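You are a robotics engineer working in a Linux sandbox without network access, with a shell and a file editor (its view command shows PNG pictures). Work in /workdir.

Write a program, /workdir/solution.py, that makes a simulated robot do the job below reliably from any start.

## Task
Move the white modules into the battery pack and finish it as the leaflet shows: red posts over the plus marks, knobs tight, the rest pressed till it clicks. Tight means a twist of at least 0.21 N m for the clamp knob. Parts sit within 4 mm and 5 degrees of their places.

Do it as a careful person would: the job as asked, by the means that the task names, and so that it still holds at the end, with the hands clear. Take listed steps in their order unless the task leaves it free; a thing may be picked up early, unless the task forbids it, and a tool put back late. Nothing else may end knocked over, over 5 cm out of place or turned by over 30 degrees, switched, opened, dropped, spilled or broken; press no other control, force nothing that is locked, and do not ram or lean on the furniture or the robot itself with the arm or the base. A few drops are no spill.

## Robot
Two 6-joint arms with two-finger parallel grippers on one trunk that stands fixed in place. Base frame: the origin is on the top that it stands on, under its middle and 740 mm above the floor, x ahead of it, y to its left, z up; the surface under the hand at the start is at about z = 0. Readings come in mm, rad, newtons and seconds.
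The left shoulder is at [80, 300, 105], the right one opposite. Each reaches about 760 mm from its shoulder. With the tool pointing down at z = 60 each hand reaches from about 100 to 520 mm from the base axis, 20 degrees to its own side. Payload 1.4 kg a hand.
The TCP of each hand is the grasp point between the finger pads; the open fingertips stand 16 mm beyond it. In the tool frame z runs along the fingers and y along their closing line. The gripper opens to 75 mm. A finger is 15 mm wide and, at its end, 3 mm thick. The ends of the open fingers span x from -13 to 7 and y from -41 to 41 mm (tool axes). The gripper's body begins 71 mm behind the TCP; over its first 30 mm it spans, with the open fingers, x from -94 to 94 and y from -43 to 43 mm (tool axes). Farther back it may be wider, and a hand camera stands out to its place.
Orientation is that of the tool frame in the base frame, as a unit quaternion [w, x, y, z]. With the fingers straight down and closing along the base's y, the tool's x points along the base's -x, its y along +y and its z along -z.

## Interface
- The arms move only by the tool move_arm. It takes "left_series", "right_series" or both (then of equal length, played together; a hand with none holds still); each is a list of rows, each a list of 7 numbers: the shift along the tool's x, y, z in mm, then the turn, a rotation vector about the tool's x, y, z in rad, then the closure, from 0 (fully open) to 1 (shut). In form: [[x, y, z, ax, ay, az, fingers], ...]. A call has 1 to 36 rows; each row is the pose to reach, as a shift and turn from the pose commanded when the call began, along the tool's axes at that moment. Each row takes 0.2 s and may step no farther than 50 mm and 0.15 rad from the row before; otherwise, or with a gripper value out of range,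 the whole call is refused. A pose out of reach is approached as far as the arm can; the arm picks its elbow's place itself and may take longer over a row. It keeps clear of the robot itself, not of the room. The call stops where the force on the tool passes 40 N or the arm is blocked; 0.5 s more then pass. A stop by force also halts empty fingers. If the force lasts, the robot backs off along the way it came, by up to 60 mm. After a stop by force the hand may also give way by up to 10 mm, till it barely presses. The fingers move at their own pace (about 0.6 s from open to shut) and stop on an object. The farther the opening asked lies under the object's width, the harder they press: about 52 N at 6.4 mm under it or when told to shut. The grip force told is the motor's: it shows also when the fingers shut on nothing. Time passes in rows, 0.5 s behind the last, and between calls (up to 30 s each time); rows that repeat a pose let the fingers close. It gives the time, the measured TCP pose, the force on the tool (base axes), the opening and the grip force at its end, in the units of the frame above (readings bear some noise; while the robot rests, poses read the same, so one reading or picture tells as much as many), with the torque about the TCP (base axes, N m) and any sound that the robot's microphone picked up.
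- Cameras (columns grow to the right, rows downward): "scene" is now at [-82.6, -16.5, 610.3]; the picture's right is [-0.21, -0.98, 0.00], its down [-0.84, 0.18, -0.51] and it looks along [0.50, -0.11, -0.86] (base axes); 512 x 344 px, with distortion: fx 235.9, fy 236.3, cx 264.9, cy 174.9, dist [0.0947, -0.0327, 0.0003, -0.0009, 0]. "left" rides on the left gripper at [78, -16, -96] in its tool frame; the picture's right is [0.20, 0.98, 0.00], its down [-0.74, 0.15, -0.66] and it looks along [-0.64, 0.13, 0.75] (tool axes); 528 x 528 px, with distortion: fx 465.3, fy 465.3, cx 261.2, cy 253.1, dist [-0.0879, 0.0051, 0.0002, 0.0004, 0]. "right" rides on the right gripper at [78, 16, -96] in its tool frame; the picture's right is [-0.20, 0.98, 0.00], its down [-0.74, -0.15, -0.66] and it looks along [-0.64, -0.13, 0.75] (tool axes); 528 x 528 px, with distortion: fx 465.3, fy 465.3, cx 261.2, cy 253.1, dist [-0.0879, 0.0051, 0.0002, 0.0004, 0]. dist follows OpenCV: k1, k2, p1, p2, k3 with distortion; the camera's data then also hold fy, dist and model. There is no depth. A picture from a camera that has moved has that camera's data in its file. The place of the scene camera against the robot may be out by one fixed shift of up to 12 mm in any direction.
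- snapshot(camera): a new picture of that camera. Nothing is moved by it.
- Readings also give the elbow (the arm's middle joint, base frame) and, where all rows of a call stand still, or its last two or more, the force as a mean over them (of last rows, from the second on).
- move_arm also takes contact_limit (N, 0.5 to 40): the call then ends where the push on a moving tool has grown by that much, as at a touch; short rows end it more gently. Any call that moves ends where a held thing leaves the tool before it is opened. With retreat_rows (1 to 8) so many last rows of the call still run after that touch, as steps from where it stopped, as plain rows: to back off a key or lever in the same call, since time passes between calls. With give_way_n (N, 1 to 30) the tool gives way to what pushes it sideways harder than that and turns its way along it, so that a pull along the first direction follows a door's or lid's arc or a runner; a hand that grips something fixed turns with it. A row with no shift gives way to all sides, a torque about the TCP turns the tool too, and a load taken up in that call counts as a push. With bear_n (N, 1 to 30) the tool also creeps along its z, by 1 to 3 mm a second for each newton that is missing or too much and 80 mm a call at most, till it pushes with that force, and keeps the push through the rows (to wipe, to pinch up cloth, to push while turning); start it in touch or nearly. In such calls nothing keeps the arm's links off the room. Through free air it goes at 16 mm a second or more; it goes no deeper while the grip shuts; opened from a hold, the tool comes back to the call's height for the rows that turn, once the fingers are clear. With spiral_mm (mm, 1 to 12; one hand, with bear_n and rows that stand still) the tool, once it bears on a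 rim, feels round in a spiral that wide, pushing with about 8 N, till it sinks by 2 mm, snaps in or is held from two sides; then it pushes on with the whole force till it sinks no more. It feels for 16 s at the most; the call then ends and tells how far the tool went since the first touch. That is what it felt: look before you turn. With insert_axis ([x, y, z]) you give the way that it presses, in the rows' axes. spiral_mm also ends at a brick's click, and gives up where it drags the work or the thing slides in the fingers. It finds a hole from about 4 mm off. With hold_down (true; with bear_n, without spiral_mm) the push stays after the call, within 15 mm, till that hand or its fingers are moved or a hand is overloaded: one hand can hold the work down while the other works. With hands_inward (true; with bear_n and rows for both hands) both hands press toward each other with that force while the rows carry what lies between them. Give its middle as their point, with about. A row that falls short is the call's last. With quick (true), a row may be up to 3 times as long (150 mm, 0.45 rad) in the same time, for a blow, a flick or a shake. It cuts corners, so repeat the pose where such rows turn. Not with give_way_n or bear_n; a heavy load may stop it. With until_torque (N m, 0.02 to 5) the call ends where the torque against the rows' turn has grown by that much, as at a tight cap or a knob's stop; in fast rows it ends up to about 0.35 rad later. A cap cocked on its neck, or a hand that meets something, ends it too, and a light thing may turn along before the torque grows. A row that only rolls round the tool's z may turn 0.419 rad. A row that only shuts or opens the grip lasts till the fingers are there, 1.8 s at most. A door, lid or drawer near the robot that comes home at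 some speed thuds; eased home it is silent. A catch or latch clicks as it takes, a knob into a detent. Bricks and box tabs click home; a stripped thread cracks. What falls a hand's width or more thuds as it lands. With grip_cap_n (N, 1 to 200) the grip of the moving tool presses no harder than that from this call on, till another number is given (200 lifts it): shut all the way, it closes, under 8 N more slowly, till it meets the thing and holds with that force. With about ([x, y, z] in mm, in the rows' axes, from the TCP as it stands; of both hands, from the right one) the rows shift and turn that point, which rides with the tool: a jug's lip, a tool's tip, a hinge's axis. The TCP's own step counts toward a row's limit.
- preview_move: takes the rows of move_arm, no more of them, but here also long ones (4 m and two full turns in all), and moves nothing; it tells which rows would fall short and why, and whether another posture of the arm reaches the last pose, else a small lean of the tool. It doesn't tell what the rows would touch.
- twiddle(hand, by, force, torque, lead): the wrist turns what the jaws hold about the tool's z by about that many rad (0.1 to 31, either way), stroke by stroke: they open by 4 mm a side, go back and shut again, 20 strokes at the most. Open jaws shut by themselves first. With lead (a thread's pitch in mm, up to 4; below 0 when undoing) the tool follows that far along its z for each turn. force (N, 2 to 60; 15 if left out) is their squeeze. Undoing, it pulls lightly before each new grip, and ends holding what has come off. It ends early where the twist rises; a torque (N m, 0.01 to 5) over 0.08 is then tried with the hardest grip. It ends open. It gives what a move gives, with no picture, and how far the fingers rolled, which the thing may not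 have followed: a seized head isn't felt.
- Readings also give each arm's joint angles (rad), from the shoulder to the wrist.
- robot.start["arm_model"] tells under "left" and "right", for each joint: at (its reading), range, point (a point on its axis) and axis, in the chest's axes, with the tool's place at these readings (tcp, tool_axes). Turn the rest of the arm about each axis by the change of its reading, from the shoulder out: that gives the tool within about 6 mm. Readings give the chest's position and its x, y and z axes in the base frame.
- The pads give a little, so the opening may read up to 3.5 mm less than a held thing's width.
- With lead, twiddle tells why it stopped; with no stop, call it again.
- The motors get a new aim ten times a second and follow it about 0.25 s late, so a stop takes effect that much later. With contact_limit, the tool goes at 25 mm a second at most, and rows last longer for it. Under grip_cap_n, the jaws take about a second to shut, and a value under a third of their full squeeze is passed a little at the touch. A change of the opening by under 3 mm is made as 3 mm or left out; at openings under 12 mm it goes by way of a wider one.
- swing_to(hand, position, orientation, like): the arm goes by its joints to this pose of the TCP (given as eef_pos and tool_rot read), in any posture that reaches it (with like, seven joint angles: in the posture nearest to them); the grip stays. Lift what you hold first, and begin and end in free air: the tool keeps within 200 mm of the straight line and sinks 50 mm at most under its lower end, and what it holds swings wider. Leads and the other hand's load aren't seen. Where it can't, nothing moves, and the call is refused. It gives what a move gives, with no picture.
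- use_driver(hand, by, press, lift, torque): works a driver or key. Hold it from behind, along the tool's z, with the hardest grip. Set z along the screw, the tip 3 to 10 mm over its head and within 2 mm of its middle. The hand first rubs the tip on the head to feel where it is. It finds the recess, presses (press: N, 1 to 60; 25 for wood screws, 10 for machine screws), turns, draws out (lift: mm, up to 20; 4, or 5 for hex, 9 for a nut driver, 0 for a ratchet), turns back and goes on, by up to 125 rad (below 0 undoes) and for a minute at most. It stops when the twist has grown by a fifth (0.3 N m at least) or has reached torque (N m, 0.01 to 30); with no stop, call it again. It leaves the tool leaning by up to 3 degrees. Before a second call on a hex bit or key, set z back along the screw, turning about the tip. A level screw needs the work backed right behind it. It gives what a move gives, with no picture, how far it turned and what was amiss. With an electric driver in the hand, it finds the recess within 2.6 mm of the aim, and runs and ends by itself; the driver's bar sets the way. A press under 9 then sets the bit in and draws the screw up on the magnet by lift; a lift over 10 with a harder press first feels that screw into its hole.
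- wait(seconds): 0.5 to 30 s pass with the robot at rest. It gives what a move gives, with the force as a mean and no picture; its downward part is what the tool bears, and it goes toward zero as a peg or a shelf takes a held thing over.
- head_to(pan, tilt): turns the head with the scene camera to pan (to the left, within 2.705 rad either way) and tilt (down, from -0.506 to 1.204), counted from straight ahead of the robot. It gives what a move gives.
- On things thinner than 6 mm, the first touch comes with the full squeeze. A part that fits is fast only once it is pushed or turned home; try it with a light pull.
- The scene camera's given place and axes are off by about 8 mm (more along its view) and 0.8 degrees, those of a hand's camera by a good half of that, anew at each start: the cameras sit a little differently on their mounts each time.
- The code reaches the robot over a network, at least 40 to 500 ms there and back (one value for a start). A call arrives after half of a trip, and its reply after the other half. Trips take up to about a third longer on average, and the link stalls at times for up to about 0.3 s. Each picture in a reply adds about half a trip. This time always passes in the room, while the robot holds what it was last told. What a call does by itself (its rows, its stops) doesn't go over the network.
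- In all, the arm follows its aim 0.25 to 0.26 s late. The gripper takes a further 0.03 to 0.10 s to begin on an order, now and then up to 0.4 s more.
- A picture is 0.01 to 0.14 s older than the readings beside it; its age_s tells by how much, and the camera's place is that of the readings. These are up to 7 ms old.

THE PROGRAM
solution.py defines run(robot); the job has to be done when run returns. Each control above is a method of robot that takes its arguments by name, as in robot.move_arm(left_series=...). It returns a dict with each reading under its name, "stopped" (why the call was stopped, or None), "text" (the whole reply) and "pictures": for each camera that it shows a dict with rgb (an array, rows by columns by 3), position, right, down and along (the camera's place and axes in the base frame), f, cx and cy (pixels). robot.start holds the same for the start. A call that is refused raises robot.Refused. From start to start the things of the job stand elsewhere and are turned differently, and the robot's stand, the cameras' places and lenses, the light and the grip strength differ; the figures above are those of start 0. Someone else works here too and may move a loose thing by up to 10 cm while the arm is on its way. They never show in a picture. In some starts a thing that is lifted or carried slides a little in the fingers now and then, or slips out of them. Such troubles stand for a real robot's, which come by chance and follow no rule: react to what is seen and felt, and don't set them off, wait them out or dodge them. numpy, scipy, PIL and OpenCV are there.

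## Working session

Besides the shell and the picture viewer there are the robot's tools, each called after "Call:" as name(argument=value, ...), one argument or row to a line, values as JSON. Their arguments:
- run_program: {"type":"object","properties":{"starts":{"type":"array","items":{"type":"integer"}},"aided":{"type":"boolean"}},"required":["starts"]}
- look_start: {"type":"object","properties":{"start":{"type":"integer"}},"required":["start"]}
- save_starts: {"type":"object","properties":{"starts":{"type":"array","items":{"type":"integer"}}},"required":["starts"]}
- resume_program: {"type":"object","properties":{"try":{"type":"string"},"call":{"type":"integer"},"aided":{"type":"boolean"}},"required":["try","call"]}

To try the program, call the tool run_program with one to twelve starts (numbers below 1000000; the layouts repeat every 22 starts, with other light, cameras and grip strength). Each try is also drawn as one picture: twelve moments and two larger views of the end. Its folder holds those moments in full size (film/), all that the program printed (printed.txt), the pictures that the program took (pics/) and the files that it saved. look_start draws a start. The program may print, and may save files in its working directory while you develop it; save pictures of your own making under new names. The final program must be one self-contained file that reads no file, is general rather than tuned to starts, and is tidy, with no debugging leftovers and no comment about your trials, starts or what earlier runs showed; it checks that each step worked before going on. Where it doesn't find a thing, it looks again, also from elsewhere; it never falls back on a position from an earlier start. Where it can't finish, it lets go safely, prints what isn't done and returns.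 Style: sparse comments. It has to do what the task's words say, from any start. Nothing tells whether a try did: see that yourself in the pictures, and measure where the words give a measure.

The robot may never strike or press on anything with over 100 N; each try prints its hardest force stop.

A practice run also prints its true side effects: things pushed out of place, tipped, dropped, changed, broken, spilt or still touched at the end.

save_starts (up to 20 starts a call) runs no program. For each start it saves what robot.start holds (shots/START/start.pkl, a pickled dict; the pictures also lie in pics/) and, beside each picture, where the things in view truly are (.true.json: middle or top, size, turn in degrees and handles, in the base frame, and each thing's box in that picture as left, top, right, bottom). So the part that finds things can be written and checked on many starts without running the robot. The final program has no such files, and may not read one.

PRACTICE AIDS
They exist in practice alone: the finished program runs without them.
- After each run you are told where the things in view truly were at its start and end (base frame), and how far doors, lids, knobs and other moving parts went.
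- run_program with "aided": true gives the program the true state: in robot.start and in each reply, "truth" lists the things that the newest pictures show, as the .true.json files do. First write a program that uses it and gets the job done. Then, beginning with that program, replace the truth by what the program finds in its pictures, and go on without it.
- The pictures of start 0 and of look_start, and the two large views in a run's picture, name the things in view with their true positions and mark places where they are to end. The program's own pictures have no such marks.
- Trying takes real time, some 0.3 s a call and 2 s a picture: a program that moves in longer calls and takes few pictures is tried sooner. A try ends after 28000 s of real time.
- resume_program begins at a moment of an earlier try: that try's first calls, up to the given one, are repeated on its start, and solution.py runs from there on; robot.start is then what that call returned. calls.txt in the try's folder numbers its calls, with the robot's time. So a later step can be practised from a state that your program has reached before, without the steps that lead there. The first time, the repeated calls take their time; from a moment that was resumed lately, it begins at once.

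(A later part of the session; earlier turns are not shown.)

```bash
cd /workdir && cat src/k_work.py src/x_log.py src/x_run.py
```

```text
# The job: the leaflet's steps, in their order.

NOTCH, KNOB_GAP, KNOB_TOOL = 7.2 * DEG, 48.0, 112.0
THREAD_TOP, PITCH, TIGHT = 82.3, 1.0, 0.4
CLICKING = (LINK, RED_CAP, BLACK_CAP, MONITOR, PLUG)


class Seat:
    """A part's place in the chassis; mouth is the height over it at which the part meets the rim of what takes it."""

    def __init__(self, kind, x, y, z, mouth, yaw=0.0):
        self.kind, self.local, self.mouth = kind, flat(x, y, yaw, z), mouth
        self.thing, self.meant, self.fast, self.turns = None, None, False, 0.0


def leaflet_steps():
    return [[Seat(MODULE, (k - 1.5) * BAY, 0, FLOOR, 18, k * math.pi) for k in range(4)],
            [Seat(SPACER, k * BAY, 0, FLOOR, 57) for k in range(-2, 3)],
            [Seat(FRAME, 0, 0, 68, 16)],
            [Seat(KNOB, s * STUD, 0, THREAD_TOP, 2) for s in BOTH],
            [Seat(LINK, k * BAY, POST if k else -POST, 70.5, 11.5) for k in range(-1, 2)],
            [Seat(RED_CAP, 1.5 * BAY, -POST, 70.3, 11.7)],
            [Seat(BLACK_CAP, -1.5 * BAY, -POST, 70.3, 11.7)],
            [Seat(MONITOR, -75, -94, 12, 9.2)],
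            [Seat(PLUG, 75, -94, 12, 9.2)]]


class Job(Handler):
    def __init__(self, robot):
        super().__init__(robot)
        self.steps = leaflet_steps()

    def seat_pose(self, seat):
        T = self.chassis.T @ seat.local
        if seat.kind in (LINK, RED_CAP, BLACK_CAP):
            posts = np.array([apply(inv(T) @ module.T, (0, s * POST, 59.5)) for module in self.world.all(MODULE) for s in BOTH])
            posts = posts[np.linalg.norm(posts, axis=1) < 45]
            slope = (posts[-1, 1] - posts[0, 1]) / (posts[-1, 0] - posts[0, 0]) if len(posts) > 1 else 0.0
            T = T @ flat(*posts.mean(0)[:2], slope)
        return T

    def route(self, thing, seats):
        kind = thing.kind
        goals = [Stop(functools.partial(self.seat_pose, seat), turn, seat.mouth, self.chassis, seat)
                 for seat in seats for turn in turns_of(kind)]
        sockets = [Stop(lambda s=stand: s.T @ pose((44 if kind is PLUG else -44, 0, 6.7)), turn, 9.3, stand)
                   for stand in self.world.all(STAND) for turn in (0, math.pi) if kind in (MONITOR, PLUG)]
        return self.planner.route(thing, goals, sockets)

    def clicked(self, arm, most):
        """Presses harder step by step; gives whether a click was heard."""
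        with contextlib.suppress(Trouble):
            for force in range(8, most + 1, 4):
                if arm.heard("snap", "click"):
                    break
                arm.follow([arm.joints_for(shifted(arm.tool, (0, 0, -2)))], push=force)
                dbg('press', force, arm.tool[:3, 3], arm.sounds) #dbg
        return arm.heard("snap", "click")

    def pushed_in(self, thing, stop):
        """Presses a part that has found its way in; the plug sticks so early that only pressing tells."""
        seat, arm, inside = stop.seat, self.arms[thing.hand], min(stop.mouth - 3, 8)
        if self.height_over(thing, stop) > (stop.mouth - 0.5 if seat.kind is PLUG else inside):
            return False
        if seat.kind in CLICKING:
            seat.fast = self.clicked(arm, 28)
        else:
            self.clicked(arm, 8)
            inside = 3.5 if seat.kind is FRAME else inside
            seat.fast = self.height_over(thing, stop) < inside
            dbg('depth %.1f' % self.height_over(thing, stop)) #dbg
        if not seat.fast:
            arm.follow([arm.posture.q], push=3)
        return seat.fast or seat.kind in CLICKING and self.height_over(thing, stop) < inside

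    def fit_in(self, thing, stop):
        seat, hand = stop.seat, thing.hand
        self.enter(thing, stop, functools.partial(self.start_thread if seat.kind is KNOB else self.pushed_in, thing, stop))
        seat.thing, seat.meant = thing, inv(self.chassis.T) @ stop.pose()
        self.let_go(thing, stop)
        self.check(seat, hand)

    def sits(self, seat):
        """Whether a part is in its place or, if it has yet to click, at least stuck in it."""
        off, slack = difference(inv(self.chassis.T) @ seat.thing.T, seat.meant), seat.kind in CLICKING and not seat.fast
        if np.linalg.norm(off[:3]) > 1.8 or np.linalg.norm(off[3:5]) > 2 * DEG: dbg('sits', mmdeg(off)) #dbg
        return np.linalg.norm(off[:3]) < 3.5 + 5 * slack and np.linalg.norm(off[3:5]) < (4 + 18 * slack) * DEG

    def check(self, seat, hand):
        """Looks whether a part sits in its place; a small one that shows in no picture is judged by how it went in."""
        thing, seen = seat.thing, False
        for aside in (0, 0.6, -0.6):
            if aside:
                dbg('NOT SEEN SEATED') #dbg
                self.world.loosen(thing.at, spread(1.5, 2))
                hand = self.bring_camera(thing.T[:3, 3], 240, aside)
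            if hand and self.sees(hand, thing, self.eyes.take(hand)):
                seen = True
                if self.sits(seat):
                    return
        if seen or not seat.fast or seat.kind in LARGE:
            if not seen:
                self.eyes.lose(thing)
            self.unseat(seat)

    @staticmethod
    def unseat(seat):
        seat.thing.loose = True
        seat.thing, seat.fast, seat.turns = None, False, 0.0
        raise Trouble(f"the {seat.kind.name} does not sit in its place")

    def press_home(self, seat):
        """Presses a part from above with the shut fingers till it clicks."""
        thing, heard, proud = seat.thing, False, []
        obstacles = self.planner.obstacles(without=thing)
        for x in (0, -22, 22) if seat.kind is LINK else (0, 0):
            top = (x, 0, thing.shape.high[2])
            tools = [pose(apply(thing.T, top), down(yaw, lean)) @ pose((0, 0, -16))
                     for lean in (0, 0.2, -0.2, 0.45, -0.45) for yaw in np.arange(12) * math.pi / 6]
            options = [(min(self.planner.margin(hand, shifted(T, (0, 0, 20))), 0.3) + T[2, 2] ** 2 - 0.1 * (hand in self.parked), hand, T)
                       for hand in HANDS for T in tools if self.planner.margin(hand, T) > 0.08 and self.planner.room(hand, T, 0, obstacles) > 3]
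            if heard or not options:
                continue
            _, hand, T = max(options, key=lambda option: option[0])
            arm = self.take_up(hand)
            arm.closure, arm.push_at = 1.0, np.array([0, 0, 16])
            self.travel(hand, shifted(T, (0, 0, 25)))
            self.sees(hand, thing, self.eyes.take(hand))
            T = shifted(T, apply(thing.T, top) - apply(T, arm.push_at))
            arm.settle(shifted(T, (0, 0, 8)), arm.push_at[None], 1.2)
            arm.sounds.clear()
            arm.move(T, 6, push=3)
            heard = self.clicked(arm, 32)
            arm.follow([arm.posture.q], push=3)
            proud.append(apply(arm.tool, arm.push_at)[2] - apply(self.chassis.T @ seat.meant, top)[2])
            dbg('proud', proud) #dbg
            arm.relax()
            arm.move(shifted(arm.tool, (0, 0, 25)), 10, touching=True)
        if not heard and max(proud, default=9) > 2:
            self.unseat(seat)
        seat.fast = True
        self.world.define(thing, self.chassis.T @ seat.meant, SEATED, self.world.place(self.chassis))
        self.check(seat, next(hand for hand in HANDS if hand not in self.parked))

    def free_turns(self, hand, tool_at, way):
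        """The angles to which the tool can go round a knob, as far as the arm's limits and the room allow."""
        obstacles = [(shape, at) for shape, at in self.planner.obstacles(hand) if shape in (LEAFLET.shape, TRUNK, *BERTHS)]
        turns = way * NOTCH * np.arange(41)
        for count, turn in enumerate(turns[1:], 1):
            if self.planner.margin(hand, tool_at(turn)) < 0.06 or self.planner.room(hand, tool_at(turn), KNOB_GAP, obstacles) < 8:
                break
        return turns[:count]

    def knob_hold(self, seat):
        """The hand for a knob, and its tool's pose by roll and rise: upright, or leaning as little as the reach demands."""
        def hold(hand, lean, roll, rise=0.0):
            pads = apply(self.chassis.T, (*seat.local[:2, 3], KNOB_TOOL - 8 + rise))
            bearing = math.atan2(*(pads - arm_foot(hand))[1::-1])
            return pose(pads, rz(bearing) @ ry(-lean) @ down(roll)) @ pose((0, 0, -8))

        for lean in np.arange(0, 0.26, 0.01):
            ease = {hand: min(self.planner.margin(hand, hold(hand, lean, 0.0)), 0.25) for hand in HANDS}
            if max(ease.values()) > 0.068:
                hand = max(HANDS, key=lambda hand: (ease[hand] > 0.068, ease[hand] - 0.006 * (hand in self.parked)))
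                dbg('knob hold', hand, lean, ease) #dbg
                return hand, functools.partial(hold, hand, lean)
        raise Missing("the knob is out of reach")

    def start_thread(self, thing, stop):
        """Turns a knob onto its stud and tries it with a light pull."""
        def tool_at(turn):
            return stop.pose() @ flat(0, 0, turn) @ inv(thing.T)

        arm, T = self.take_up(thing.hand), tool_at(0.0)
        arm.follow([arm.joints_for(tool_at(turn)) for turn in self.free_turns(arm.hand, tool_at, -1)], push=3, until_torque=0.35)
        turn, low = wrap(heading(arm.tool) - heading(T) + 2.5) - 2.5, arm.tool
        arm.follow([arm.joints_for(shifted(low, (0, 0, 5)))], push=-3)
        caught = arm.tool[2, 3] - low[2, 3] < 3.5 and arm.holds(thing.width)
        dbg('thread', turn / DEG, 'rise', arm.tool[2, 3] - low[2, 3]) #dbg
        if caught:
            stop.turn, stop.seat.turns = stop.turn + turn, -turn / (2 * math.pi)
        else:
            arm.follow([arm.joints_for(shifted(low, (0, 0, 12)))], touching=True)
        return caught

    def wind(self, seat, until=99.0):
        """Screws a knob down, stroke by stroke, till it is tight or has made that many turns."""
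        knob, world, width = seat.thing, self.world, KNOB.grasps[0].width
        hand, hold = self.knob_hold(seat)
        arm = self.take_up(hand)
        start, end = (self.free_turns(hand, hold, way)[-1] for way in (1, -1))
        stroke = start - end
        if stroke < 4 * NOTCH:
            raise Missing("there is no room to turn the knob")

        def rows(turns):
            return [arm.joints_for(hold(start - turn)) for turn in turns]

        def turned():
            return wrap(heading(hold(start)) - heading(arm.tool) - 2.5) + 2.5

        arm.closure = 1 - KNOB_GAP / FULL_GAP
        self.travel(hand, hold(start - NOTCH, 25))
        self.eyes.look(hand)
        arm.move(hold(start), 10)
        for _ in range(40):
            arm.settle(hold(start), FINGERTIPS, 1.8, 3)
            arm.grip(0)
            if not arm.holds(width):
                raise Trouble("the knob was missed")
            end, twist = min(stroke, 2 * math.pi * (until - seat.turns)), 0.0
            if arm.follow(rows(np.arange(NOTCH, end + NOTCH / 2, NOTCH)), touching=True, until_torque=TIGHT - 0.02):
                for q in rows(np.arange(turned() + 0.06, stroke, 0.06)[:8]):
                    if twist < TIGHT and arm.holds(width):
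                        arm.follow([q], touching=True)
                        twist = (STIFFNESS[5] * (q - arm.posture.q)[5] + arm.torque[2]) / 2
                        dbg('twist %.2f %.2f' % (twist, arm.torque[2])) #dbg
            seat.turns += turned() / (2 * math.pi)
            seat.fast = twist >= TIGHT and arm.holds(width)
            dbg('stroke %.0f turns %.2f' % (turned() / DEG, seat.turns), mmdeg(difference(arm.tool, hold(start - turned()))), '%.2f' % arm.torque[2], arm.posture.gap) #dbg
            arm.grip(KNOB_GAP)
            if seat.fast or seat.turns > until - 0.05:
                break
            arm.follow(rows(np.append(np.arange(turned() - NOTCH, 0, -NOTCH), 0)))
        else:
            raise Trouble("the knob does not get tight")
        T = self.chassis.T @ flat(*seat.local[:2, 3], 0, max(THREAD_TOP - PITCH * seat.turns, 75.5))
        world.define(knob, pose(T[:3, 3], rz(heading(arm.tool) + math.pi / 2 - 18 * DEG)), spread((0.4, 0.4, 1), (0.3, 0.3, 10)), world.place(self.chassis))
        world.loosen(world.all(FRAME)[0].at, spread((0.5, 0.5, 0.5), (0.3, 0.3, 0)))
        arm.move(shifted(arm.tool, (0, 0, 30)), 10)
        fitted = self.eyes.look(hand)
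        dbg('wound', knob in fitted, mmdeg(difference(inv(self.chassis.T) @ knob.T, np.eye(4)))) #dbg

    def clamp(self, seats):
        """Runs one knob down close to the frame before the other is tightened, so that the frame stays level."""
        near = THREAD_TOP - 76.8
        seats = sorted((seat for seat in seats if not seat.fast), key=lambda seat: self.nearer_hand(seat.thing.T[:3, 3]) in self.parked)
        if len(seats) == 2 and max(seat.turns for seat in seats) * PITCH < near - 0.1:
            self.wind(seats[0], near / PITCH)
        else:
            self.wind(min(seats, key=lambda seat: seat.turns))

    def advance(self, seats):
        """Does the next thing that a step needs."""
        free, thing = [seat for seat in seats if not seat.thing], self.held
        unfinished = [seat for seat in seats if seat.thing and not seat.fast]
        if thing:
            route = self.route(thing, free)
            if route is None:
                self.set_down(thing)
                raise Missing(f"no way was found for the {thing}")
            (self.fit_in if route[3].seat else self.put)(thing, route[3])
        elif unfinished and seats[0].kind is not KNOB:
            self.press_home(unfinished[0])
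        elif not free:
            self.clamp(seats)
        else:
            self.fetch(free)

    def fetch(self, seats):
        kind = seats[0].kind
        self.search([kind] + [FULL_RACK] * (kind is SPACER), patient=not any(thing.loose for thing in self.world.all(kind)))
        loose = [thing for thing in self.world.all(kind) if thing.loose]
        routes = [(route, thing) for thing in loose for route in [self.route(thing, seats)] if route]
        if routes:
            (_, hand, grasp, _), thing = min(routes, key=lambda option: option[0][0])
            dbg('costs', [round(r[0], 1) for r, t in routes]) #dbg
            return self.pick(thing, hand, grasp)
        for thing in loose:
            drag = self.planner.drag(thing)
            if drag:
                return self.draw_nearer(thing, *drag)
        for thing in loose:
            self.world.shake([thing], 5)
            if thing not in self.look_at(thing.T[:3, 3], 260):
                self.eyes.lose(thing)
        raise Missing(f"no {kind.name} was found within reach")

    def set_down(self, thing):
        route = self.planner.search(thing, self.planner.table_stops(thing), [])
        if route:
            self.put(thing, route[3])

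    def persist(self, action, done, patience):
        """Repeats an action till all is done, recovering from mishaps while the patience lasts."""
        for _ in range(6 * patience):
            if done() or patience <= 0:
                break
            checkpoint(self) #dbg
            self.attempt = None
            try:
                action()
            except (Trouble, self.robot.Refused) as trouble:
                print("Mishap:", trouble)
                dbg('TROUBLE', trouble) #dbg
                if CFG.get('halt'): raise #dbg
                patience -= {Missing: 3, Slip: 0.5}.get(type(trouble), 1)
                if self.attempt and not isinstance(trouble, Slip):
                    self.planner.failures.append(self.attempt)
                if self.held:
                    self.held.setbacks += 1
                self.recover()
        return done()

    def work(self):
        going = self.persist(self.survey, lambda: self.surveyed, 6)
        for seats in self.steps:
            going = going and self.persist(lambda: self.advance(seats), lambda: all(seat.fast for seat in seats), 10 + 2 * len(seats))

    def finish(self):
        for action in (self.recover, lambda: self.held and self.set_down(self.held), *(functools.partial(self.park, hand) for hand in HANDS)):
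            with contextlib.suppress(Trouble, self.robot.Refused):
                action()
        left = [seat.kind.name for seats in self.steps for seat in seats if not seat.fast]
        print("Not done: " + ", ".join(left) if left else "The pack is finished.")
import os, sys, time, pickle, traceback, json
np.set_printoptions(precision=1,suppress=True,linewidth=170)
CFG=json.load(open('/workdir/cfg.json')) if os.path.exists('/workdir/cfg.json') else {}
class Log:
    def __init__(s,robot):
        s.robot=robot; s.calls=[]; s.start=robot.start; s.Refused=robot.Refused; s.base=0
    def __getattr__(s,name):
        if name.startswith('__'): raise AttributeError(name)
        def f(**kw):
            t0=time.time()
            r=getattr(s.robot,name)(**kw)
            SPENT[name]=SPENT.get(name,0)+time.time()-t0
            s.calls.append((name,kw,{k:v for k,v in r.items() if k!='pictures'},None))
            if r.get('stopped'): dbg('STOPPED',r['stopped'].split(';')[0])
            odd=[k for k in r if k not in KNOWN and 'stopped in' not in k and 'stops so' not in k and 'joints allow' not in k and 'mean force' not in k]
            if odd: dbg('KEYS',{k:r[k] for k in odd})
            return r
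        return f
    def save(s): pickle.dump(({},s.calls),open('log.pkl','wb'));pickle.dump(LAGS,open('lags.pkl','wb'))
    @property
    def n(s): return s.base+len(s.calls)
KNOWN=['taken','stopped','text','t','chest position','chest axes','head pan, tilt','pictures']+[h+'_'+k for h in HANDS for k in ('eef_pos','tool_rot','contact_force','torque','finger_gap','grasp_force','joint angles','elbow')]
LOG=[None];SPENT={};LAGS=[]
def mmdeg(d): return '[%.1f %.1f %.1f | %.1f %.1f %.1f]'%(*d[:3],*(d[3:]/DEG))
def dbg(*a):
    if LOG[0] is None: return print(*a)
    with open('dbg.txt','a') as f: print(LOG[0].n,*a,file=f)
def shared():
    d={}
    for k in KINDS:
        d['k'+k.name]=k;d['s'+k.name]=k.shape
        for i,g in enumerate(k.grasps): d['g%d%s'%(i,k.name)]=g
    for n in ('Job','World','Arm','Eyes','Planner','Ground','Thing','Posture','Lag','Seat','Grasp','Edges'): d['c'+n]=globals()[n]
    return d
def dump(job,path):
    ids={id(v):k for k,v in shared().items()};ids[id(job.robot)]='robot'
    class P(pickle.Pickler):
        def persistent_id(s,o): return ids.get(id(o))
    P(open(path,'wb')).dump(job)
def load(path,robot):
    d=shared();d['robot']=robot
    class U(pickle.Unpickler):
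        def persistent_load(s,k): return d.get(k)
    job=U(open(path,'rb')).load()
    job.planner.__dict__.setdefault('failures',[]);job.__dict__.setdefault('attempt',None);job.eyes.__dict__.setdefault('last_seen',{});job.eyes.__dict__.setdefault('lost',set());job.eyes.__dict__.setdefault('votes',0)
    job.__dict__.setdefault('started',True);job.__dict__.setdefault('surveyed',True)
    for t in job.world.things: t.__dict__.setdefault('fallen',False);t.__dict__.setdefault('setbacks',0);t.__dict__.setdefault('unseen',0);t.__dict__.setdefault('support',1)
    for s in sum(job.steps,[]): s.__dict__.setdefault('meant',inv(job.chassis.T)@s.thing.T if s.thing else None)
    return job
class Enough(BaseException): pass
def checkpoint(job):
    if LOG[0] is None: return
    dump(job,'ck_%d.pkl'%LOG[0].n); dbg('---')
    if sum(s.thing is not None for st in job.steps for s in st)>=CFG.get('parts',99): raise Enough()
def run(robot):
    robot=LOG[0]=Log(robot);t0=time.time()
    try:
        if robot.start['t']>0:
            job=load('/workdir/runs/%s/ck_%d.pkl'%tuple(CFG['from']),robot);robot.base=CFG['from'][1]
            fresh=Job(robot)
            for k,v in vars(fresh).items(): job.__dict__.setdefault(k,v)
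            for h in HANDS:
                for k,v in vars(fresh.arms[h]).items(): job.arms[h].__dict__.setdefault(k,v)
            for a,b in zip(sum(job.steps,[]),sum(fresh.steps,[])): a.__dict__.update({k:v for k,v in vars(b).items() if k not in ('thing','fast','turns','meant')});a.__dict__.setdefault('turns',0);a.__dict__.setdefault('fast',a.thing is not None)
            job.eyes.__dict__.setdefault('last_seen',{})
            for t in job.world.things: t.__dict__.setdefault('setbacks',0)
        else: job=Job(robot)
        if CFG.get('exp'): exec(open('/workdir/'+CFG['exp']).read(),dict(globals(),job=job,robot=robot))
        else: job.work();job.finish()
    except Enough: pass
    except Exception: dbg(''.join(l for l in traceback.format_exc().splitlines(True) if l.startswith('  File') or not l.startswith(' '))); print(traceback.format_exc().splitlines()[-1])
    print(robot.n,'calls %.0fs'%(time.time()-t0),{k:int(v) for k,v in SPENT.items()})
    dump(job,'ck_end.pkl')
    robot.save()
```

Call:
run_program(
  starts=[101,89,103,93,94,98],
)

```text
start 101: the program ran to its end; ended at 1930 s after 788 calls; force stops 0; side effects: none; picture: runs/036_start101/film.png
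truly, at the start (base frame, mm): pack chassis middle [321.0, 150.0, 42.0], turned -90.0 degrees; pack module middle [143.0, 411.0, 36.0], turned 12.0 degrees; pack module middle [272.0, 696.0, 36.0], turned -77.0 degrees; pack module middle [361.0, 396.0, 36.0], turned -87.0 degrees; pack module middle [503.0, 450.0, 36.0], turned -82.0 degrees; cooling spacer middle [429.0, -102.0, 47.0], turned -119.0 degrees; cooling spacer middle [408.0, -141.0, 47.0], turned -119.0 degrees; cooling spacer middle [387.0, -179.0, 47.0], turned -119.0 degrees; cooling spacer middle [365.0, -218.0, 47.0], turned -119.0 degrees; cooling spacer middle [344.0, -257.0, 47.0], turned -119.0 degrees; clamp frame middle [479.0, 145.0, 18.0], turned -88.0 degrees; clamp knob middle [583.0, -140.0, 15.0], turned -64.0 degrees; clamp knob middle [255.0, -93.0, 15.0], turned -79.0 degrees; busbar link middle [333.0, -390.0, 9.0], turned -122.0 degrees; busbar link middle [112.0, -72.0, 9.0], turned -9.0 degrees; busbar link middle [120.0, 153.0, 9.0], turned -19.0 degrees
truly, at the end (base frame, mm): pack chassis middle [321.0, 150.0, 42.0], turned -90.0 degrees; pack module middle [345.0, 183.0, 46.0], turned 90.0 degrees; pack module middle [344.0, 118.0, 46.0], turned -90.0 degrees; pack module middle [346.0, 250.0, 46.0], turned -90.0 degrees; pack module middle [346.0, 51.0, 46.0], turned 90.0 degrees; cooling spacer middle [344.0, 282.0, 51.0], turned -90.0 degrees; cooling spacer middle [346.0, 83.0, 51.0], turned -90.0 degrees; cooling spacer middle [345.0, 215.0, 51.0], turned -91.0 degrees; cooling spacer middle [345.0, 19.0, 51.0], turned -90.0 degrees; cooling spacer middle [345.0, 151.0, 51.0], turned 90.0 degrees; clamp frame middle [344.0, 151.0, 72.0], turned -90.0 degrees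; clamp knob middle [345.0, -10.0, 91.0], turned -53.0 degrees; clamp knob middle [345.0, 310.0, 91.0], turned -5.0 degrees; busbar link middle [388.0, 84.0, 80.0], turned -89.0 degrees; busbar link middle [302.0, 150.0, 80.0], turned -91.0 degrees; busbar link middle [388.0, 216.0, 80.0], turned 90.0 degrees
The pack is finished.
788 calls 1534s {'move_arm': 1168, 'head_to': 11, 'snapshot': 164, 'swing_to': 2}

start 89: the program ran to its end; ended at 1968 s after 840 calls; force stops 0; side effects: none; picture: runs/036_start89/film.png
truly, at the start (base frame, mm): pack chassis middle [328.0, -159.0, 42.0], turned -91.0 degrees; pack module middle [308.0, 89.0, 36.0], turned -72.0 degrees; pack module middle [315.0, 202.0, 36.0], turned -103.0 degrees; pack module middle [157.0, 26.0, 36.0], turned 47.0 degrees; pack module middle [574.0, 156.0, 36.0], turned 141.0 degrees; cooling spacer middle [486.0, -397.0, 47.0], turned -90.0 degrees; cooling spacer middle [487.0, -441.0, 47.0], turned -90.0 degrees; cooling spacer middle [487.0, -485.0, 47.0], turned -90.0 degrees; cooling spacer middle [487.0, -529.0, 47.0], turned -90.0 degrees; cooling spacer middle [488.0, -573.0, 47.0], turned -90.0 degrees; clamp frame middle [496.0, -180.0, 18.0], turned -88.0 degrees; clamp knob middle [256.0, -517.0, 15.0], turned 104.0 degrees; clamp knob middle [304.0, -583.0, 15.0], turned 18.0 degrees; busbar link middle [73.0, -580.0, 9.0], turned 31.0 degrees; busbar link middle [278.0, -421.0, 9.0], turned 32.0 degrees; busbar link middle [380.0, -435.0, 9.0], turned -118.0 degrees
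truly, at the end (base frame, mm): pack chassis middle [328.0, -158.0, 42.0], turned -91.0 degrees; pack module middle [352.0, -191.0, 46.0], turned -91.0 degrees; pack module middle [351.0, -257.0, 46.0], turned 89.0 degrees; pack module middle [354.0, -59.0, 46.0], turned -91.0 degrees; pack module middle [353.0, -125.0, 46.0], turned 89.0 degrees; cooling spacer middle [353.0, -94.0, 51.0], turned -91.0 degrees; cooling spacer middle [351.0, -290.0, 51.0], turned -90.0 degrees; cooling spacer middle [351.0, -224.0, 51.0], turned -91.0 degrees; cooling spacer middle [355.0, -26.0, 51.0], turned -91.0 degrees; cooling spacer middle [353.0, -158.0, 51.0], turned -91.0 degrees; clamp frame middle [353.0, -159.0, 72.0], turned -91.0 degrees; clamp knob middle [349.0, -319.0, 91.0], turned 62.0 degrees; clamp knob middle [355.0, 1.0, 91.0], turned 77.0 degrees; busbar link middle [394.0, -226.0, 80.0], turned -91.0 degrees; busbar link middle [396.0, -94.0, 80.0], turned 88.0 degrees; busbar link middle [309.0, -158.0, 80.0], turned 89.0 degrees
Mishap: the module is not where it was
Mishap: the fingers do not get round the service plug
Mishap: the fingers do not get round the service plug
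The pack is finished.
840 calls 1584s {'move_arm': 1202, 'head_to': 11, 'snapshot': 147, 'swing_to': 5}

start 103: the program ran to its end; ended at 2426 s after 925 calls; force stops 0; side effects: none; picture: runs/036_start103/film.png
truly, at the start (base frame, mm): pack chassis middle [295.0, 252.0, 42.0], turned -95.0 degrees; pack module middle [217.0, 576.0, 36.0], turned 92.0 degrees; pack module middle [330.0, 768.0, 36.0], turned 99.0 degrees; pack module middle [254.0, 490.0, 36.0], turned -104.0 degrees; pack module middle [370.0, 600.0, 36.0], turned 96.0 degrees; cooling spacer middle [438.0, -23.0, 47.0], turned -83.0 degrees; cooling spacer middle [443.0, -67.0, 47.0], turned -83.0 degrees; cooling spacer middle [448.0, -110.0, 47.0], turned -83.0 degrees; cooling spacer middle [453.0, -154.0, 47.0], turned -83.0 degrees; cooling spacer middle [459.0, -198.0, 47.0], turned -83.0 degrees; clamp frame middle [513.0, 251.0, 18.0], turned -91.0 degrees; clamp knob middle [418.0, -286.0, 15.0], turned -98.0 degrees; clamp knob middle [537.0, -83.0, 15.0], turned -69.0 degrees; busbar link middle [277.0, -116.0, 9.0], turned -91.0 degrees; busbar link middle [111.0, -127.0, 9.0], turned -152.0 degrees; busbar link middle [109.0, -33.0, 9.0], turned 95.0 degrees
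truly, at the end (base frame, mm): pack chassis middle [295.0, 252.0, 42.0], turned -95.0 degrees; pack module middle [310.0, 151.0, 46.0], turned 85.0 degrees; pack module middle [316.0, 216.0, 46.0], turned -95.0 degrees; pack module middle [328.0, 348.0, 46.0], turned -95.0 degrees; pack module middle [322.0, 282.0, 46.0], turned 85.0 degrees; cooling spacer middle [312.0, 183.0, 51.0], turned -96.0 degrees; cooling spacer middle [331.0, 382.0, 51.0], turned -95.0 degrees; cooling spacer middle [306.0, 118.0, 51.0], turned 84.0 degrees; cooling spacer middle [325.0, 314.0, 51.0], turned -96.0 degrees; cooling spacer middle [319.0, 249.0, 51.0], turned -95.0 degrees; clamp frame middle [319.0, 249.0, 72.0], turned -96.0 degrees; clamp knob middle [333.0, 409.0, 91.0], turned 61.0 degrees; clamp knob middle [304.0, 91.0, 91.0], turned -104.0 degrees; busbar link middle [368.0, 312.0, 80.0], turned 84.0 degrees; busbar link middle [355.0, 180.0, 80.0], turned -95.0 degrees; busbar link middle [276.0, 254.0, 80.0], turned 85.0 degrees
Mishap: the fingers do not get round the service plug
Mishap: the fingers do not get round the service plug
Mishap: the fingers do not get round the service plug
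The pack is finished.
925 calls 1814s {'move_arm': 1345, 'head_to': 12, 'snapshot': 211, 'swing_to': 3}

start 93: the program ran to its end; ended at 3087 s after 1308 calls; force stops 0; side effects: none; picture: runs/036_start93/film.png
truly, at the start (base frame, mm): pack chassis middle [245.0, 0.0, 42.0], turned -79.0 degrees; pack module middle [279.0, 252.0, 36.0], turned -94.0 degrees; pack module middle [267.0, 356.0, 36.0], turned -71.0 degrees; pack module middle [479.0, 304.0, 36.0], turned -102.0 degrees; pack module middle [411.0, 406.0, 36.0], turned 94.0 degrees; cooling spacer middle [457.0, -170.0, 47.0], turned -95.0 degrees; cooling spacer middle [453.0, -214.0, 47.0], turned -95.0 degrees; cooling spacer middle [450.0, -258.0, 47.0], turned -95.0 degrees; cooling spacer middle [446.0, -302.0, 47.0], turned -95.0 degrees; cooling spacer middle [443.0, -346.0, 47.0], turned -95.0 degrees; clamp frame middle [438.0, 63.0, 18.0], turned -93.0 degrees; clamp knob middle [298.0, -434.0, 15.0], turned -175.0 degrees; clamp knob middle [434.0, -434.0, 15.0], turned -9.0 degrees; busbar link middle [329.0, -353.0, 9.0], turned -78.0 degrees; busbar link middle [175.0, -301.0, 9.0], turned -118.0 degrees; terminal cap middle [262.0, -224.0, 11.0], turned -121.0 degrees
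truly, at the end (base frame, mm): pack chassis middle [245.0, 0.0, 42.0], turned -79.0 degrees; pack module middle [250.0, 102.0, 46.0], turned -79.0 degrees; pack module middle [287.0, -92.0, 46.0], turned 101.0 degrees; pack module middle [274.0, -27.0, 46.0], turned -79.0 degrees; pack module middle [263.0, 37.0, 46.0], turned 101.0 degrees; cooling spacer middle [293.0, -125.0, 51.0], turned -79.0 degrees; cooling spacer middle [268.0, 4.0, 51.0], turned -79.0 degrees; cooling spacer middle [281.0, -60.0, 51.0], turned -79.0 degrees; cooling spacer middle [256.0, 69.0, 51.0], turned -79.0 degrees; cooling spacer middle [245.0, 135.0, 51.0], turned -79.0 degrees; clamp frame middle [269.0, 5.0, 72.0], turned -79.0 degrees; clamp knob middle [298.0, -152.0, 91.0], turned 124.0 degrees; clamp knob middle [239.0, 162.0, 91.0], turned -138.0 degrees; busbar link middle [323.0, -52.0, 80.0], turned 101.0 degrees; busbar link middle [226.0, -3.0, 80.0], turned -80.0 degrees; busbar link middle [54.0, -62.0, 9.0], turned 86.0 degrees
Mishap: the right arm is held up
Mishap: stopped in row 11 (right hand): the held thing left the tool
Mishap: no free way for the left arm
Mishap: the busbar link does not go in
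Mishap: the busbar link does not go in
Mishap: the busbar link does not go in
Mishap: the busbar link does not go in
Mishap: the busbar link does not go in
Mishap: the busbar link has shifted in the fingers
Mishap: stopped in row 7 (left hand): the held thing left the tool
Mishap: no busbar link was found within reach
Mishap: no busbar link was found within reach
Mishap: no busbar link was found within reach
Not done: busbar link, red cap, black cap, cell monitor, service plug
1308 calls 2268s {'move_arm': 1704, 'head_to': 19, 'snapshot': 259, 'swing_to': 5}

start 94: the program ran to its end; ended at 2064 s after 907 calls; force stops 0; side effects: none; picture: runs/036_start94/film.png
truly, at the start (base frame, mm): pack chassis middle [258.0, 122.0, 42.0], turned 93.0 degrees; pack module middle [368.0, 396.0, 36.0], turned -77.0 degrees; pack module middle [208.0, 422.0, 36.0], turned -67.0 degrees; pack module middle [539.0, 421.0, 36.0], turned -112.0 degrees; pack module middle [352.0, 717.0, 36.0], turned 122.0 degrees; cooling spacer middle [440.0, -77.0, 47.0], turned -89.0 degrees; cooling spacer middle [441.0, -121.0, 47.0], turned -89.0 degrees; cooling spacer middle [441.0, -165.0, 47.0], turned -89.0 degrees; cooling spacer middle [442.0, -209.0, 47.0], turned -89.0 degrees; cooling spacer middle [443.0, -253.0, 47.0], turned -89.0 degrees; clamp frame middle [464.0, 134.0, 18.0], turned -89.0 degrees; clamp knob middle [333.0, -242.0, 15.0], turned -45.0 degrees; clamp knob middle [288.0, -168.0, 15.0], turned -64.0 degrees; busbar link middle [123.0, -149.0, 9.0], turned -138.0 degrees; busbar link middle [531.0, -344.0, 9.0], turned 71.0 degrees; busbar link middle [533.0, -63.0, 9.0], turned 88.0 degrees
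truly, at the end (base frame, mm): pack chassis middle [258.0, 122.0, 42.0], turned 93.0 degrees; pack module middle [237.0, 88.0, 46.0], turned -87.0 degrees; pack module middle [230.0, 220.0, 46.0], turned -87.0 degrees; pack module middle [232.0, 154.0, 46.0], turned 93.0 degrees; pack module middle [240.0, 23.0, 46.0], turned 93.0 degrees; cooling spacer middle [226.0, 254.0, 51.0], turned -87.0 degrees; cooling spacer middle [242.0, -11.0, 51.0], turned -87.0 degrees; cooling spacer middle [230.0, 187.0, 51.0], turned 93.0 degrees; cooling spacer middle [233.0, 122.0, 51.0], turned -86.0 degrees; cooling spacer middle [239.0, 54.0, 51.0], turned -87.0 degrees; clamp frame middle [235.0, 122.0, 72.0], turned -87.0 degrees; clamp knob middle [243.0, -39.0, 91.0], turned -151.0 degrees; clamp knob middle [226.0, 281.0, 91.0], turned 69.0 degrees; busbar link middle [277.0, 123.0, 80.0], turned -87.0 degrees; busbar link middle [195.0, 53.0, 80.0], turned 93.0 degrees; busbar link middle [188.0, 185.0, 80.0], turned 92.0 degrees
Mishap: the left arm is held up
Mishap: the busbar link is not where it was
Mishap: the fingers do not get round the service plug
Mishap: the fingers do not get round the service plug
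Mishap: the left arm is held up
Mishap: the fingers do not get round the service plug
The pack is finished.
907 calls 1674s {'move_arm': 1260, 'head_to': 9, 'snapshot': 166, 'swing_to': 2}

start 98: the program ran to its end; ended at 1936 s after 878 calls; force stops 0; side effects: none; picture: runs/036_start98/film.png
truly, at the start (base frame, mm): pack chassis middle [280.0, 16.0, 42.0], turned 109.0 degrees; pack module middle [283.0, 264.0, 36.0], turned -84.0 degrees; pack module middle [278.0, 353.0, 36.0], turned -97.0 degrees; pack module middle [431.0, 257.0, 36.0], turned -94.0 degrees; pack module middle [432.0, 340.0, 36.0], turned -93.0 degrees; cooling spacer middle [454.0, -217.0, 47.0], turned -84.0 degrees; cooling spacer middle [459.0, -261.0, 47.0], turned -84.0 degrees; cooling spacer middle [464.0, -304.0, 47.0], turned -84.0 degrees; cooling spacer middle [469.0, -348.0, 47.0], turned -84.0 degrees; cooling spacer middle [473.0, -392.0, 47.0], turned -84.0 degrees; clamp frame middle [492.0, 11.0, 18.0], turned -87.0 degrees; clamp knob middle [106.0, -433.0, 15.0], turned -137.0 degrees; busbar link middle [377.0, -469.0, 9.0], turned 150.0 degrees; busbar link middle [44.0, -161.0, 9.0], turned -22.0 degrees; busbar link middle [313.0, -328.0, 9.0], turned 96.0 degrees; terminal cap middle [242.0, -543.0, 11.0], turned -51.0 degrees
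truly, at the end (base frame, mm): pack chassis middle [280.0, 16.0, 42.0], turned 109.0 degrees; pack module middle [247.0, 40.0, 46.0], turned 109.0 degrees; pack module middle [226.0, 103.0, 46.0], turned -71.0 degrees; pack module middle [269.0, -22.0, 46.0], turned -71.0 degrees; pack module middle [289.0, -84.0, 46.0], turned 109.0 degrees; cooling spacer middle [214.0, 134.0, 51.0], turned -71.0 degrees; cooling spacer middle [257.0, 9.0, 51.0], turned -71.0 degrees; cooling spacer middle [278.0, -53.0, 51.0], turned -71.0 degrees; cooling spacer middle [299.0, -116.0, 51.0], turned -70.0 degrees; cooling spacer middle [236.0, 72.0, 51.0], turned -71.0 degrees; clamp frame middle [258.0, 10.0, 72.0], turned -71.0 degrees; clamp knob middle [309.0, -143.0, 91.0], turned -44.0 degrees; clamp knob middle [206.0, 160.0, 91.0], turned -103.0 degrees; busbar link middle [238.0, -68.0, 80.0], turned -72.0 degrees; busbar link middle [298.0, 22.0, 80.0], turned -71.0 degrees; busbar link middle [196.0, 58.0, 80.0], turned -72.0 degrees
Mishap: the fingers do not get round the busbar link
Mishap: the fingers do not get round the service plug
Mishap: the fingers do not get round the service plug
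Mishap: the fingers do not get round the service plug
Mishap: the fingers do not get round the service plug
The pack is finished.
878 calls 1580s {'move_arm': 1180, 'head_to': 10, 'snapshot': 163, 'swing_to': 2}
```

```bash
cd /workdir; grep -n -B12 -A3 "held up" runs/036_start93/dbg.txt | head -60; echo ......; awk '/held up/{f=1} f' runs/036_start93/dbg.txt | cut -c1-200 | head -150
```

```text
211-552 press 16 [225.7  -1.5  97.7] []
212-553 KEYS {'heard': 'snap'}
213-553 press 20 [225.1  -2.8  95.6] ['snap']
214-557 ---
215-557 costs [4.6]
216-557 pick busbar link right lean 30 gap 34 [ 173.9 -299.1   -0. ] 
217-560 KEYS {'the right forearm leant on something, up to 14 N': ''}
218-562 KEYS {'the right forearm leant on something, up to 14 N': ''}
219-563 KEYS {'the right forearm leant on something, up to 13 N': ''}
220-564 KEYS {'the right forearm leant on something, up to 12 N': ''}
221-565 KEYS {'the right forearm leant on something, up to 24 N': ''}
222-566 KEYS {'the right forearm leant on something, up to 18 N': ''}
223:566 TROUBLE the right arm is held up
224-567 KEYS {'the right forearm leant on something, up to 6 N': ''}
225-567 ---
226-567 costs [6.4]
......
566 TROUBLE the right arm is held up
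567 KEYS {'the right forearm leant on something, up to 6 N': ''}
567 ---
567 costs [6.4]
567 pick busbar link right lean 20 gap 40 [ 173.2 -300.2    0. ] 
575 at grasp [-0.5 -0.0 0.2 | -0.1 -0.0 -0.0] gap 19.2 19.8
577 ---
577 put busbar link None lean 20 [  90. -110.    0.]
578 STOPPED stopped in row 11 (right hand): the held thing left the tool
579 TROUBLE stopped in row 11 (right hand): the held thing left the tool
580 ---
582 search ['busbar link'] [ 240. -260.    0.]
582 costs [18.7]
582 pick busbar link right lean 8 gap 32 [ 235.5 -249.4    9.8] MAKESHIFT [0. 2. 9.] 0
589 at grasp [0.4 -0.0 0.4 | -0.0 0.2 0.1] gap 17.0 18
591 ---
591 put busbar link None lean 7 [  90.  -101.     9.9]
598 helper 0.56 [-0.0 -0.2 0.3 | -0.6 -0.1 -0.1]
599 over [-0.5 5.3 -0.1 | -0.5 -0.3 -0.4] down [0.5 0.6 0.2 | -0.5 0.1 0.1] []
603 ---
603 costs [12.4]
605 pick busbar link left lean 42 gap 38 [  90.6 -101.1    9.9] MAKESHIFT [0. 2. 9.] 0
613 at grasp [-0.3 0.3 0.2 | 0.1 -0.2 -0.2] gap 17.0 18
615 ---
615 put busbar link None lean 48 [254.5 262.2  44. ]
615 TROUBLE no free way for the left arm
616 ---
616 put busbar link None lean 48 [467.8 315.5  44. ]
622 over [-5.5 1.9 -0.1 | 0.2 0.2 0.2] down [0.8 -1.2 2.9 | 0.0 -0.9 -0.3] []
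625 ---
625 costs [5.5]
625 pick busbar link left lean 50 gap 40 [466. 318.  44.] 
634 at grasp [0.3 0.3 -0.4 | -0.0 0.1 0.0] gap 19.2 19.8
636 load 0.36 [-0.6 -0.2 0.1 | -0.2 -0.1 0.3]
636 ---
636 put busbar link None lean 40 [440. 250.   0.]
641 load 0.39 [-0.0 -0.0 0.1 | 0.1 0.1 0.0]
642 over [-0.1 -0.3 4.7 | -0.1 -0.2 0.0] down [-0.7 -0.6 -0.7 | 0.1 0.3 -0.0] []
645 ---
645 costs [0.5]
645 pick busbar link left lean 10 gap 40 [439.4 250.7   0. ] 
647 stand votes 0.86
649 stand votes 0.92
654 at grasp [-0.2 0.2 -0.1 | 0.1 -0.1 -0.0] gap 19.2 19.8
656 load 0.39 [-1.3 -0.1 0.1 | 0.0 -0.2 -0.1]
656 ---
656 put busbar link [-66.   43.   70.5] lean 10 [297.4  80.2  70.2]
663 over [0.0 -0.2 15.2 | 0.0 0.0 0.0] down [-0.4 1.4 10.8 | -0.2 0.5 0.0] []
667 over [0.1 0.1 14.1 | 0.2 -0.1 0.1] down [-0.7 0.1 10.9 | -0.8 0.9 -0.1] []
671 over [-0.3 0.1 14.0 | 0.0 -0.2 0.3] down [-0.4 0.0 10.8 | -0.6 1.1 0.2] []
675 over [-2.1 0.2 14.4 | -0.1 -0.0 0.1] down [-2.0 0.8 10.8 | -0.3 0.4 -0.0] []
679 over [2.3 0.4 14.5 | 0.0 -0.2 0.1] down [1.9 0.4 10.8 | -0.5 0.5 0.0] []
683 over [0.7 -0.3 14.9 | 0.1 -0.1 0.3] down [-0.2 0.7 10.4 | -0.4 0.4 -0.2] []
687 over [0.4 -1.6 13.4 | 0.0 -0.2 -0.1] down [-0.2 -0.9 10.3 | -0.4 0.5 -0.2] []
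690 over [0.3 2.0 15.4 | 0.2 -0.3 -0.1] down [-0.1 2.3 10.8 | -0.8 0.8 0.0] []
694 over [-3.7 -0.1 14.6 | 0.1 -0.1 -0.0] down [-4.0 0.7 10.3 | -0.5 0.5 0.0] []
698 over [3.4 0.4 14.8 | 0.1 -0.1 -0.0] down [3.7 -0.2 10.5 | -0.4 0.4 0.0] []
698 TROUBLE the busbar link does not go in
700 ---
700 put busbar link None lean 13 [  90. -110.    0.]
705 over [-0.7 -0.7 5.8 | -0.1 0.2 0.0] down [1.0 1.0 -0.4 | 0.2 -0.4 0.0] []
708 ---
708 costs [0.9]
710 pick busbar link right lean 20 gap 40 [  89.6 -108.6    0. ] 
718 at grasp [-0.6 -0.3 0.4 | 0.1 0.2 0.2] gap 18.9 19.8
720 ---
720 put busbar link [-66.   43.   70.5] lean 19 [297.9  79.6  70.2]
726 over [-0.2 0.1 14.6 | 0.2 0.0 -0.3] down [0.5 0.3 12.6 | -1.3 -0.7 0.1] []
731 over [0.4 0.5 14.2 | 0.1 -0.1 0.2] down [0.1 -0.3 12.8 | -1.2 -1.0 -0.2] []
735 over [-0.1 0.3 15.4 | 0.0 0.0 -0.1] down [-0.3 0.8 12.5 | -1.0 -0.9 0.0] []
740 over [1.3 -0.1 13.5 | 0.1 0.2 -0.0] down [3.0 0.9 12.9 | -1.0 -1.1 0.2] []
746 over [-2.4 0.1 12.9 | 0.2 0.2 0.1] down [-1.6 0.5 12.6 | -1.1 -1.0 -0.0] []
750 over [-0.2 -0.4 13.7 | 0.1 0.0 0.0] down [0.7 -0.1 12.8 | -1.2 -0.9 0.1] []
755 over [-0.3 2.1 12.8 | 0.2 0.2 0.2] down [-0.2 1.6 12.6 | -1.2 -1.2 -0.2] []
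759 over [0.6 -2.4 15.3 | -0.1 0.0 -0.2] down [1.2 -1.6 12.8 | -1.1 -1.1 0.2] []
763 over [3.7 -0.1 13.3 | 0.1 0.1 -0.0] down [3.6 -0.8 12.7 | -0.9 -0.9 -0.0] []
768 over [-4.3 -0.2 13.1 | 0.1 0.1 0.1] down [-3.7 0.3 12.8 | -1.2 -1.1 0.1] []
768 TROUBLE the busbar link does not go in
770 ---
770 put busbar link None lean 20 [  90. -110.    0.]
775 over [0.4 0.3 4.5 | -0.3 0.1 -0.2] down [-0.5 -0.6 0.6 | -0.1 -0.0 0.0] []
778 ---
778 costs [2.1]
779 pick busbar link left lean 0 gap 40 [  89.5 -110.6    0. ] 
787 at grasp [-0.5 -0.7 -0.6 | 0.1 -0.0 -0.1] gap 18.9 19.8
789 ---
789 put busbar link [-66.   43.   70.5] lean 0 [297.4  80.1  70.2]
796 over [0.5 -0.4 14.2 | -0.1 -0.1 -0.1] down [0.7 0.5 10.5 | 0.3 -0.5 0.2] []
800 over [-0.3 0.1 14.3 | 0.0 0.2 0.0] down [0.8 -0.4 10.7 | 0.5 -1.0 -0.1] []
804 over [-0.4 0.4 14.0 | -0.1 0.4 -0.0] down [1.1 -0.0 11.7 | 0.9 -1.5 0.0] []
810 over [2.1 0.7 15.0 | 0.0 -0.1 0.1] down [3.6 0.5 10.2 | 0.7 -0.5 -0.3] []
814 over [-1.8 -0.6 14.7 | -0.1 0.0 -0.1] down [-1.4 0.0 10.2 | 0.5 -0.4 -0.1] []
818 over [-0.3 -0.0 14.0 | -0.0 -0.0 0.0] down [0.4 -0.7 9.9 | 0.4 -0.3 0.0] []
822 over [0.3 1.7 15.0 | 0.1 -0.2 -0.0] down [0.6 1.9 10.4 | 0.5 -0.4 -0.1] []
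826 over [-0.3 -2.1 13.1 | -0.2 0.0 0.2] down [0.7 -1.9 10.7 | 1.3 -0.6 -0.4] []
830 over [4.5 -0.3 14.6 | -0.1 -0.2 -0.1] down [5.0 -0.1 10.2 | 0.5 -0.6 0.2] []
834 over [-3.7 -0.0 14.4 | 0.1 0.3 0.0] down [-2.7 1.0 11.2 | 0.9 -1.6 -0.0] []
834 TROUBLE the busbar link does not go in
836 ---
836 put busbar link None lean 2 [460. 320.   0.]
842 over [-0.4 0.3 4.5 | -0.1 -0.0 -0.1] down [-0.0 1.2 -0.9 | 0.3 -0.0 0.0] []
845 ---
845 costs [2.6]
845 pick busbar link left lean 30 gap 40 [458.8 320.    0. ] 
847 stand votes 1.08
849 stand votes 1.28
849 sees True 0.39 [-0.0 0.1 -0.1 | 0.0 -0.1 -0.0]
852 at grasp [1.0 0.2 -0.1 | -0.1 0.1 0.1] gap 19.2 19.8
854 ---
854 put busbar link [-66.   43.   70.5] lean 30 [297.8  80.   70.2]
860 over [0.1 -0.1 14.7 | -0.3 -0.0 -0.1] down [0.2 -0.0 10.6 | 0.4 -0.5 0.2] []
864 over [-0.3 -0.7 14.1 | -0.3 0.1 -0.1] down [1.6 0.7 10.5 | 0.6 -0.6 0.3] []
869 over [0.9 -0.3 14.8 | 0.1 0.0 0.0] down [1.2 0.8 10.7 | 0.2 -1.0 0.1] []
873 over [2.0 -0.7 14.2 | -0.0 -0.0 -0.1] down [4.3 1.5 10.6 | 0.6 -0.7 -0.0] []
875 load 0.39 [0.2 -0.0 -0.1 | 0.1 0.7 -0.1]
879 over [-1.3 -0.4 14.5 | 0.1 -0.0 -0.2] down [-1.6 0.4 10.7 | 0.1 -0.6 0.6] []
883 over [0.1 0.3 14.8 | -0.1 0.0 0.1] down [0.8 0.3 10.6 | 0.5 -0.5 -0.1] []
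887 over [0.3 1.9 14.7 | -0.1 0.0 0.2] down [1.6 2.8 10.7 | 0.7 -0.8 0.1] []
892 over [0.6 -1.9 15.3 | 0.1 -0.1 0.1] down [1.0 -1.2 11.2 | 0.7 -0.6 0.1] []
896 over [3.5 0.0 13.9 | -0.1 0.2 0.1] down [5.0 0.0 10.9 | 0.6 -0.7 -0.1] []
900 over [-3.8 0.0 14.5 | 0.1 0.2 -0.0] down [-3.5 0.1 10.9 | 0.3 -0.8 0.1] []
900 TROUBLE the busbar link does not go in
902 ---
902 put busbar link None lean 35 [  90. -110.    0.]
906 load 0.38 [0.1 0.0 -0.1 | 0.0 0.1 -0.1]
907 over [0.1 0.1 6.6 | -0.2 -0.3 0.1] down [-0.7 -1.8 -0.3 | -0.3 0.4 -0.0] []
910 ---
910 costs [3.2]
912 pick busbar link right lean 10 gap 40 [  88.8 -108.5    0. ] 
920 at grasp [-0.1 -0.8 0.6 | 0.2 0.2 0.3] gap 18.9 19.8
922 ---
922 put busbar link [-66.   43.   70.5] lean 10 [297.7  79.   70.2]
929 over [0.3 0.6 15.2 | -0.1 0.1 -0.1] down [-0.3 -0.3 12.5 | 1.2 0.7 0.2] []
935 over [-0.2 -0.7 14.4 | -0.0 -0.1 0.2] down [0.6 -0.2 12.5 | 0.8 1.0 -0.2] []
938 over [-0.4 -0.2 15.1 | -0.2 -0.2 -0.1] down [-0.6 -0.3 12.6 | 0.9 1.2 0.0] []
944 over [-2.0 0.1 13.9 | -0.2 -0.1 0.1] down [-1.7 1.0 13.1 | 1.2 1.2 -0.2] []
949 over [2.1 -0.2 12.7 | -0.1 -0.1 0.1] down [2.0 -0.2 12.6 | 0.9 1.1 -0.1] []
955 over [-0.6 0.5 14.3 | -0.0 0.0 -0.1] down [-0.2 0.5 12.9 | 1.1 1.1 0.1] []
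960 over [0.3 -2.6 13.2 | -0.0 -0.3 0.1] down [-0.1 -1.9 12.3 | 1.1 1.2 -0.0] []
965 over [-0.1 1.9 12.8 | -0.1 -0.2 0.1] down [-1.0 1.7 12.7 | 1.1 1.1 0.1] []
973 over [-4.3 -0.3 13.9 | -0.1 -0.1 0.1] down [-4.8 0.4 12.6 | 1.2 1.1 0.0] []
976 over [4.6 0.2 14.9 | -0.3 -0.5 -0.2] down [3.6 0.5 12.7 | 0.9 1.2 0.1] []
976 TROUBLE the busbar link does not go in
978 ---
978 put busbar link None lean 9 [ 320. -270.    0.]
983 over [-0.7 -0.1 5.2 | 0.2 0.1 -0.3] down [0.3 0.8 -0.1 | 0.1 -0.1 -0.2] []
986 ---
986 costs [3.3]
986 pick busbar link right lean 40 gap 40 [ 319.3 -270.6    0. ] 
994 at grasp [-0.6 -0.4 0.2 | 0.1 0.0 0.3] gap 18.9 19.8
```

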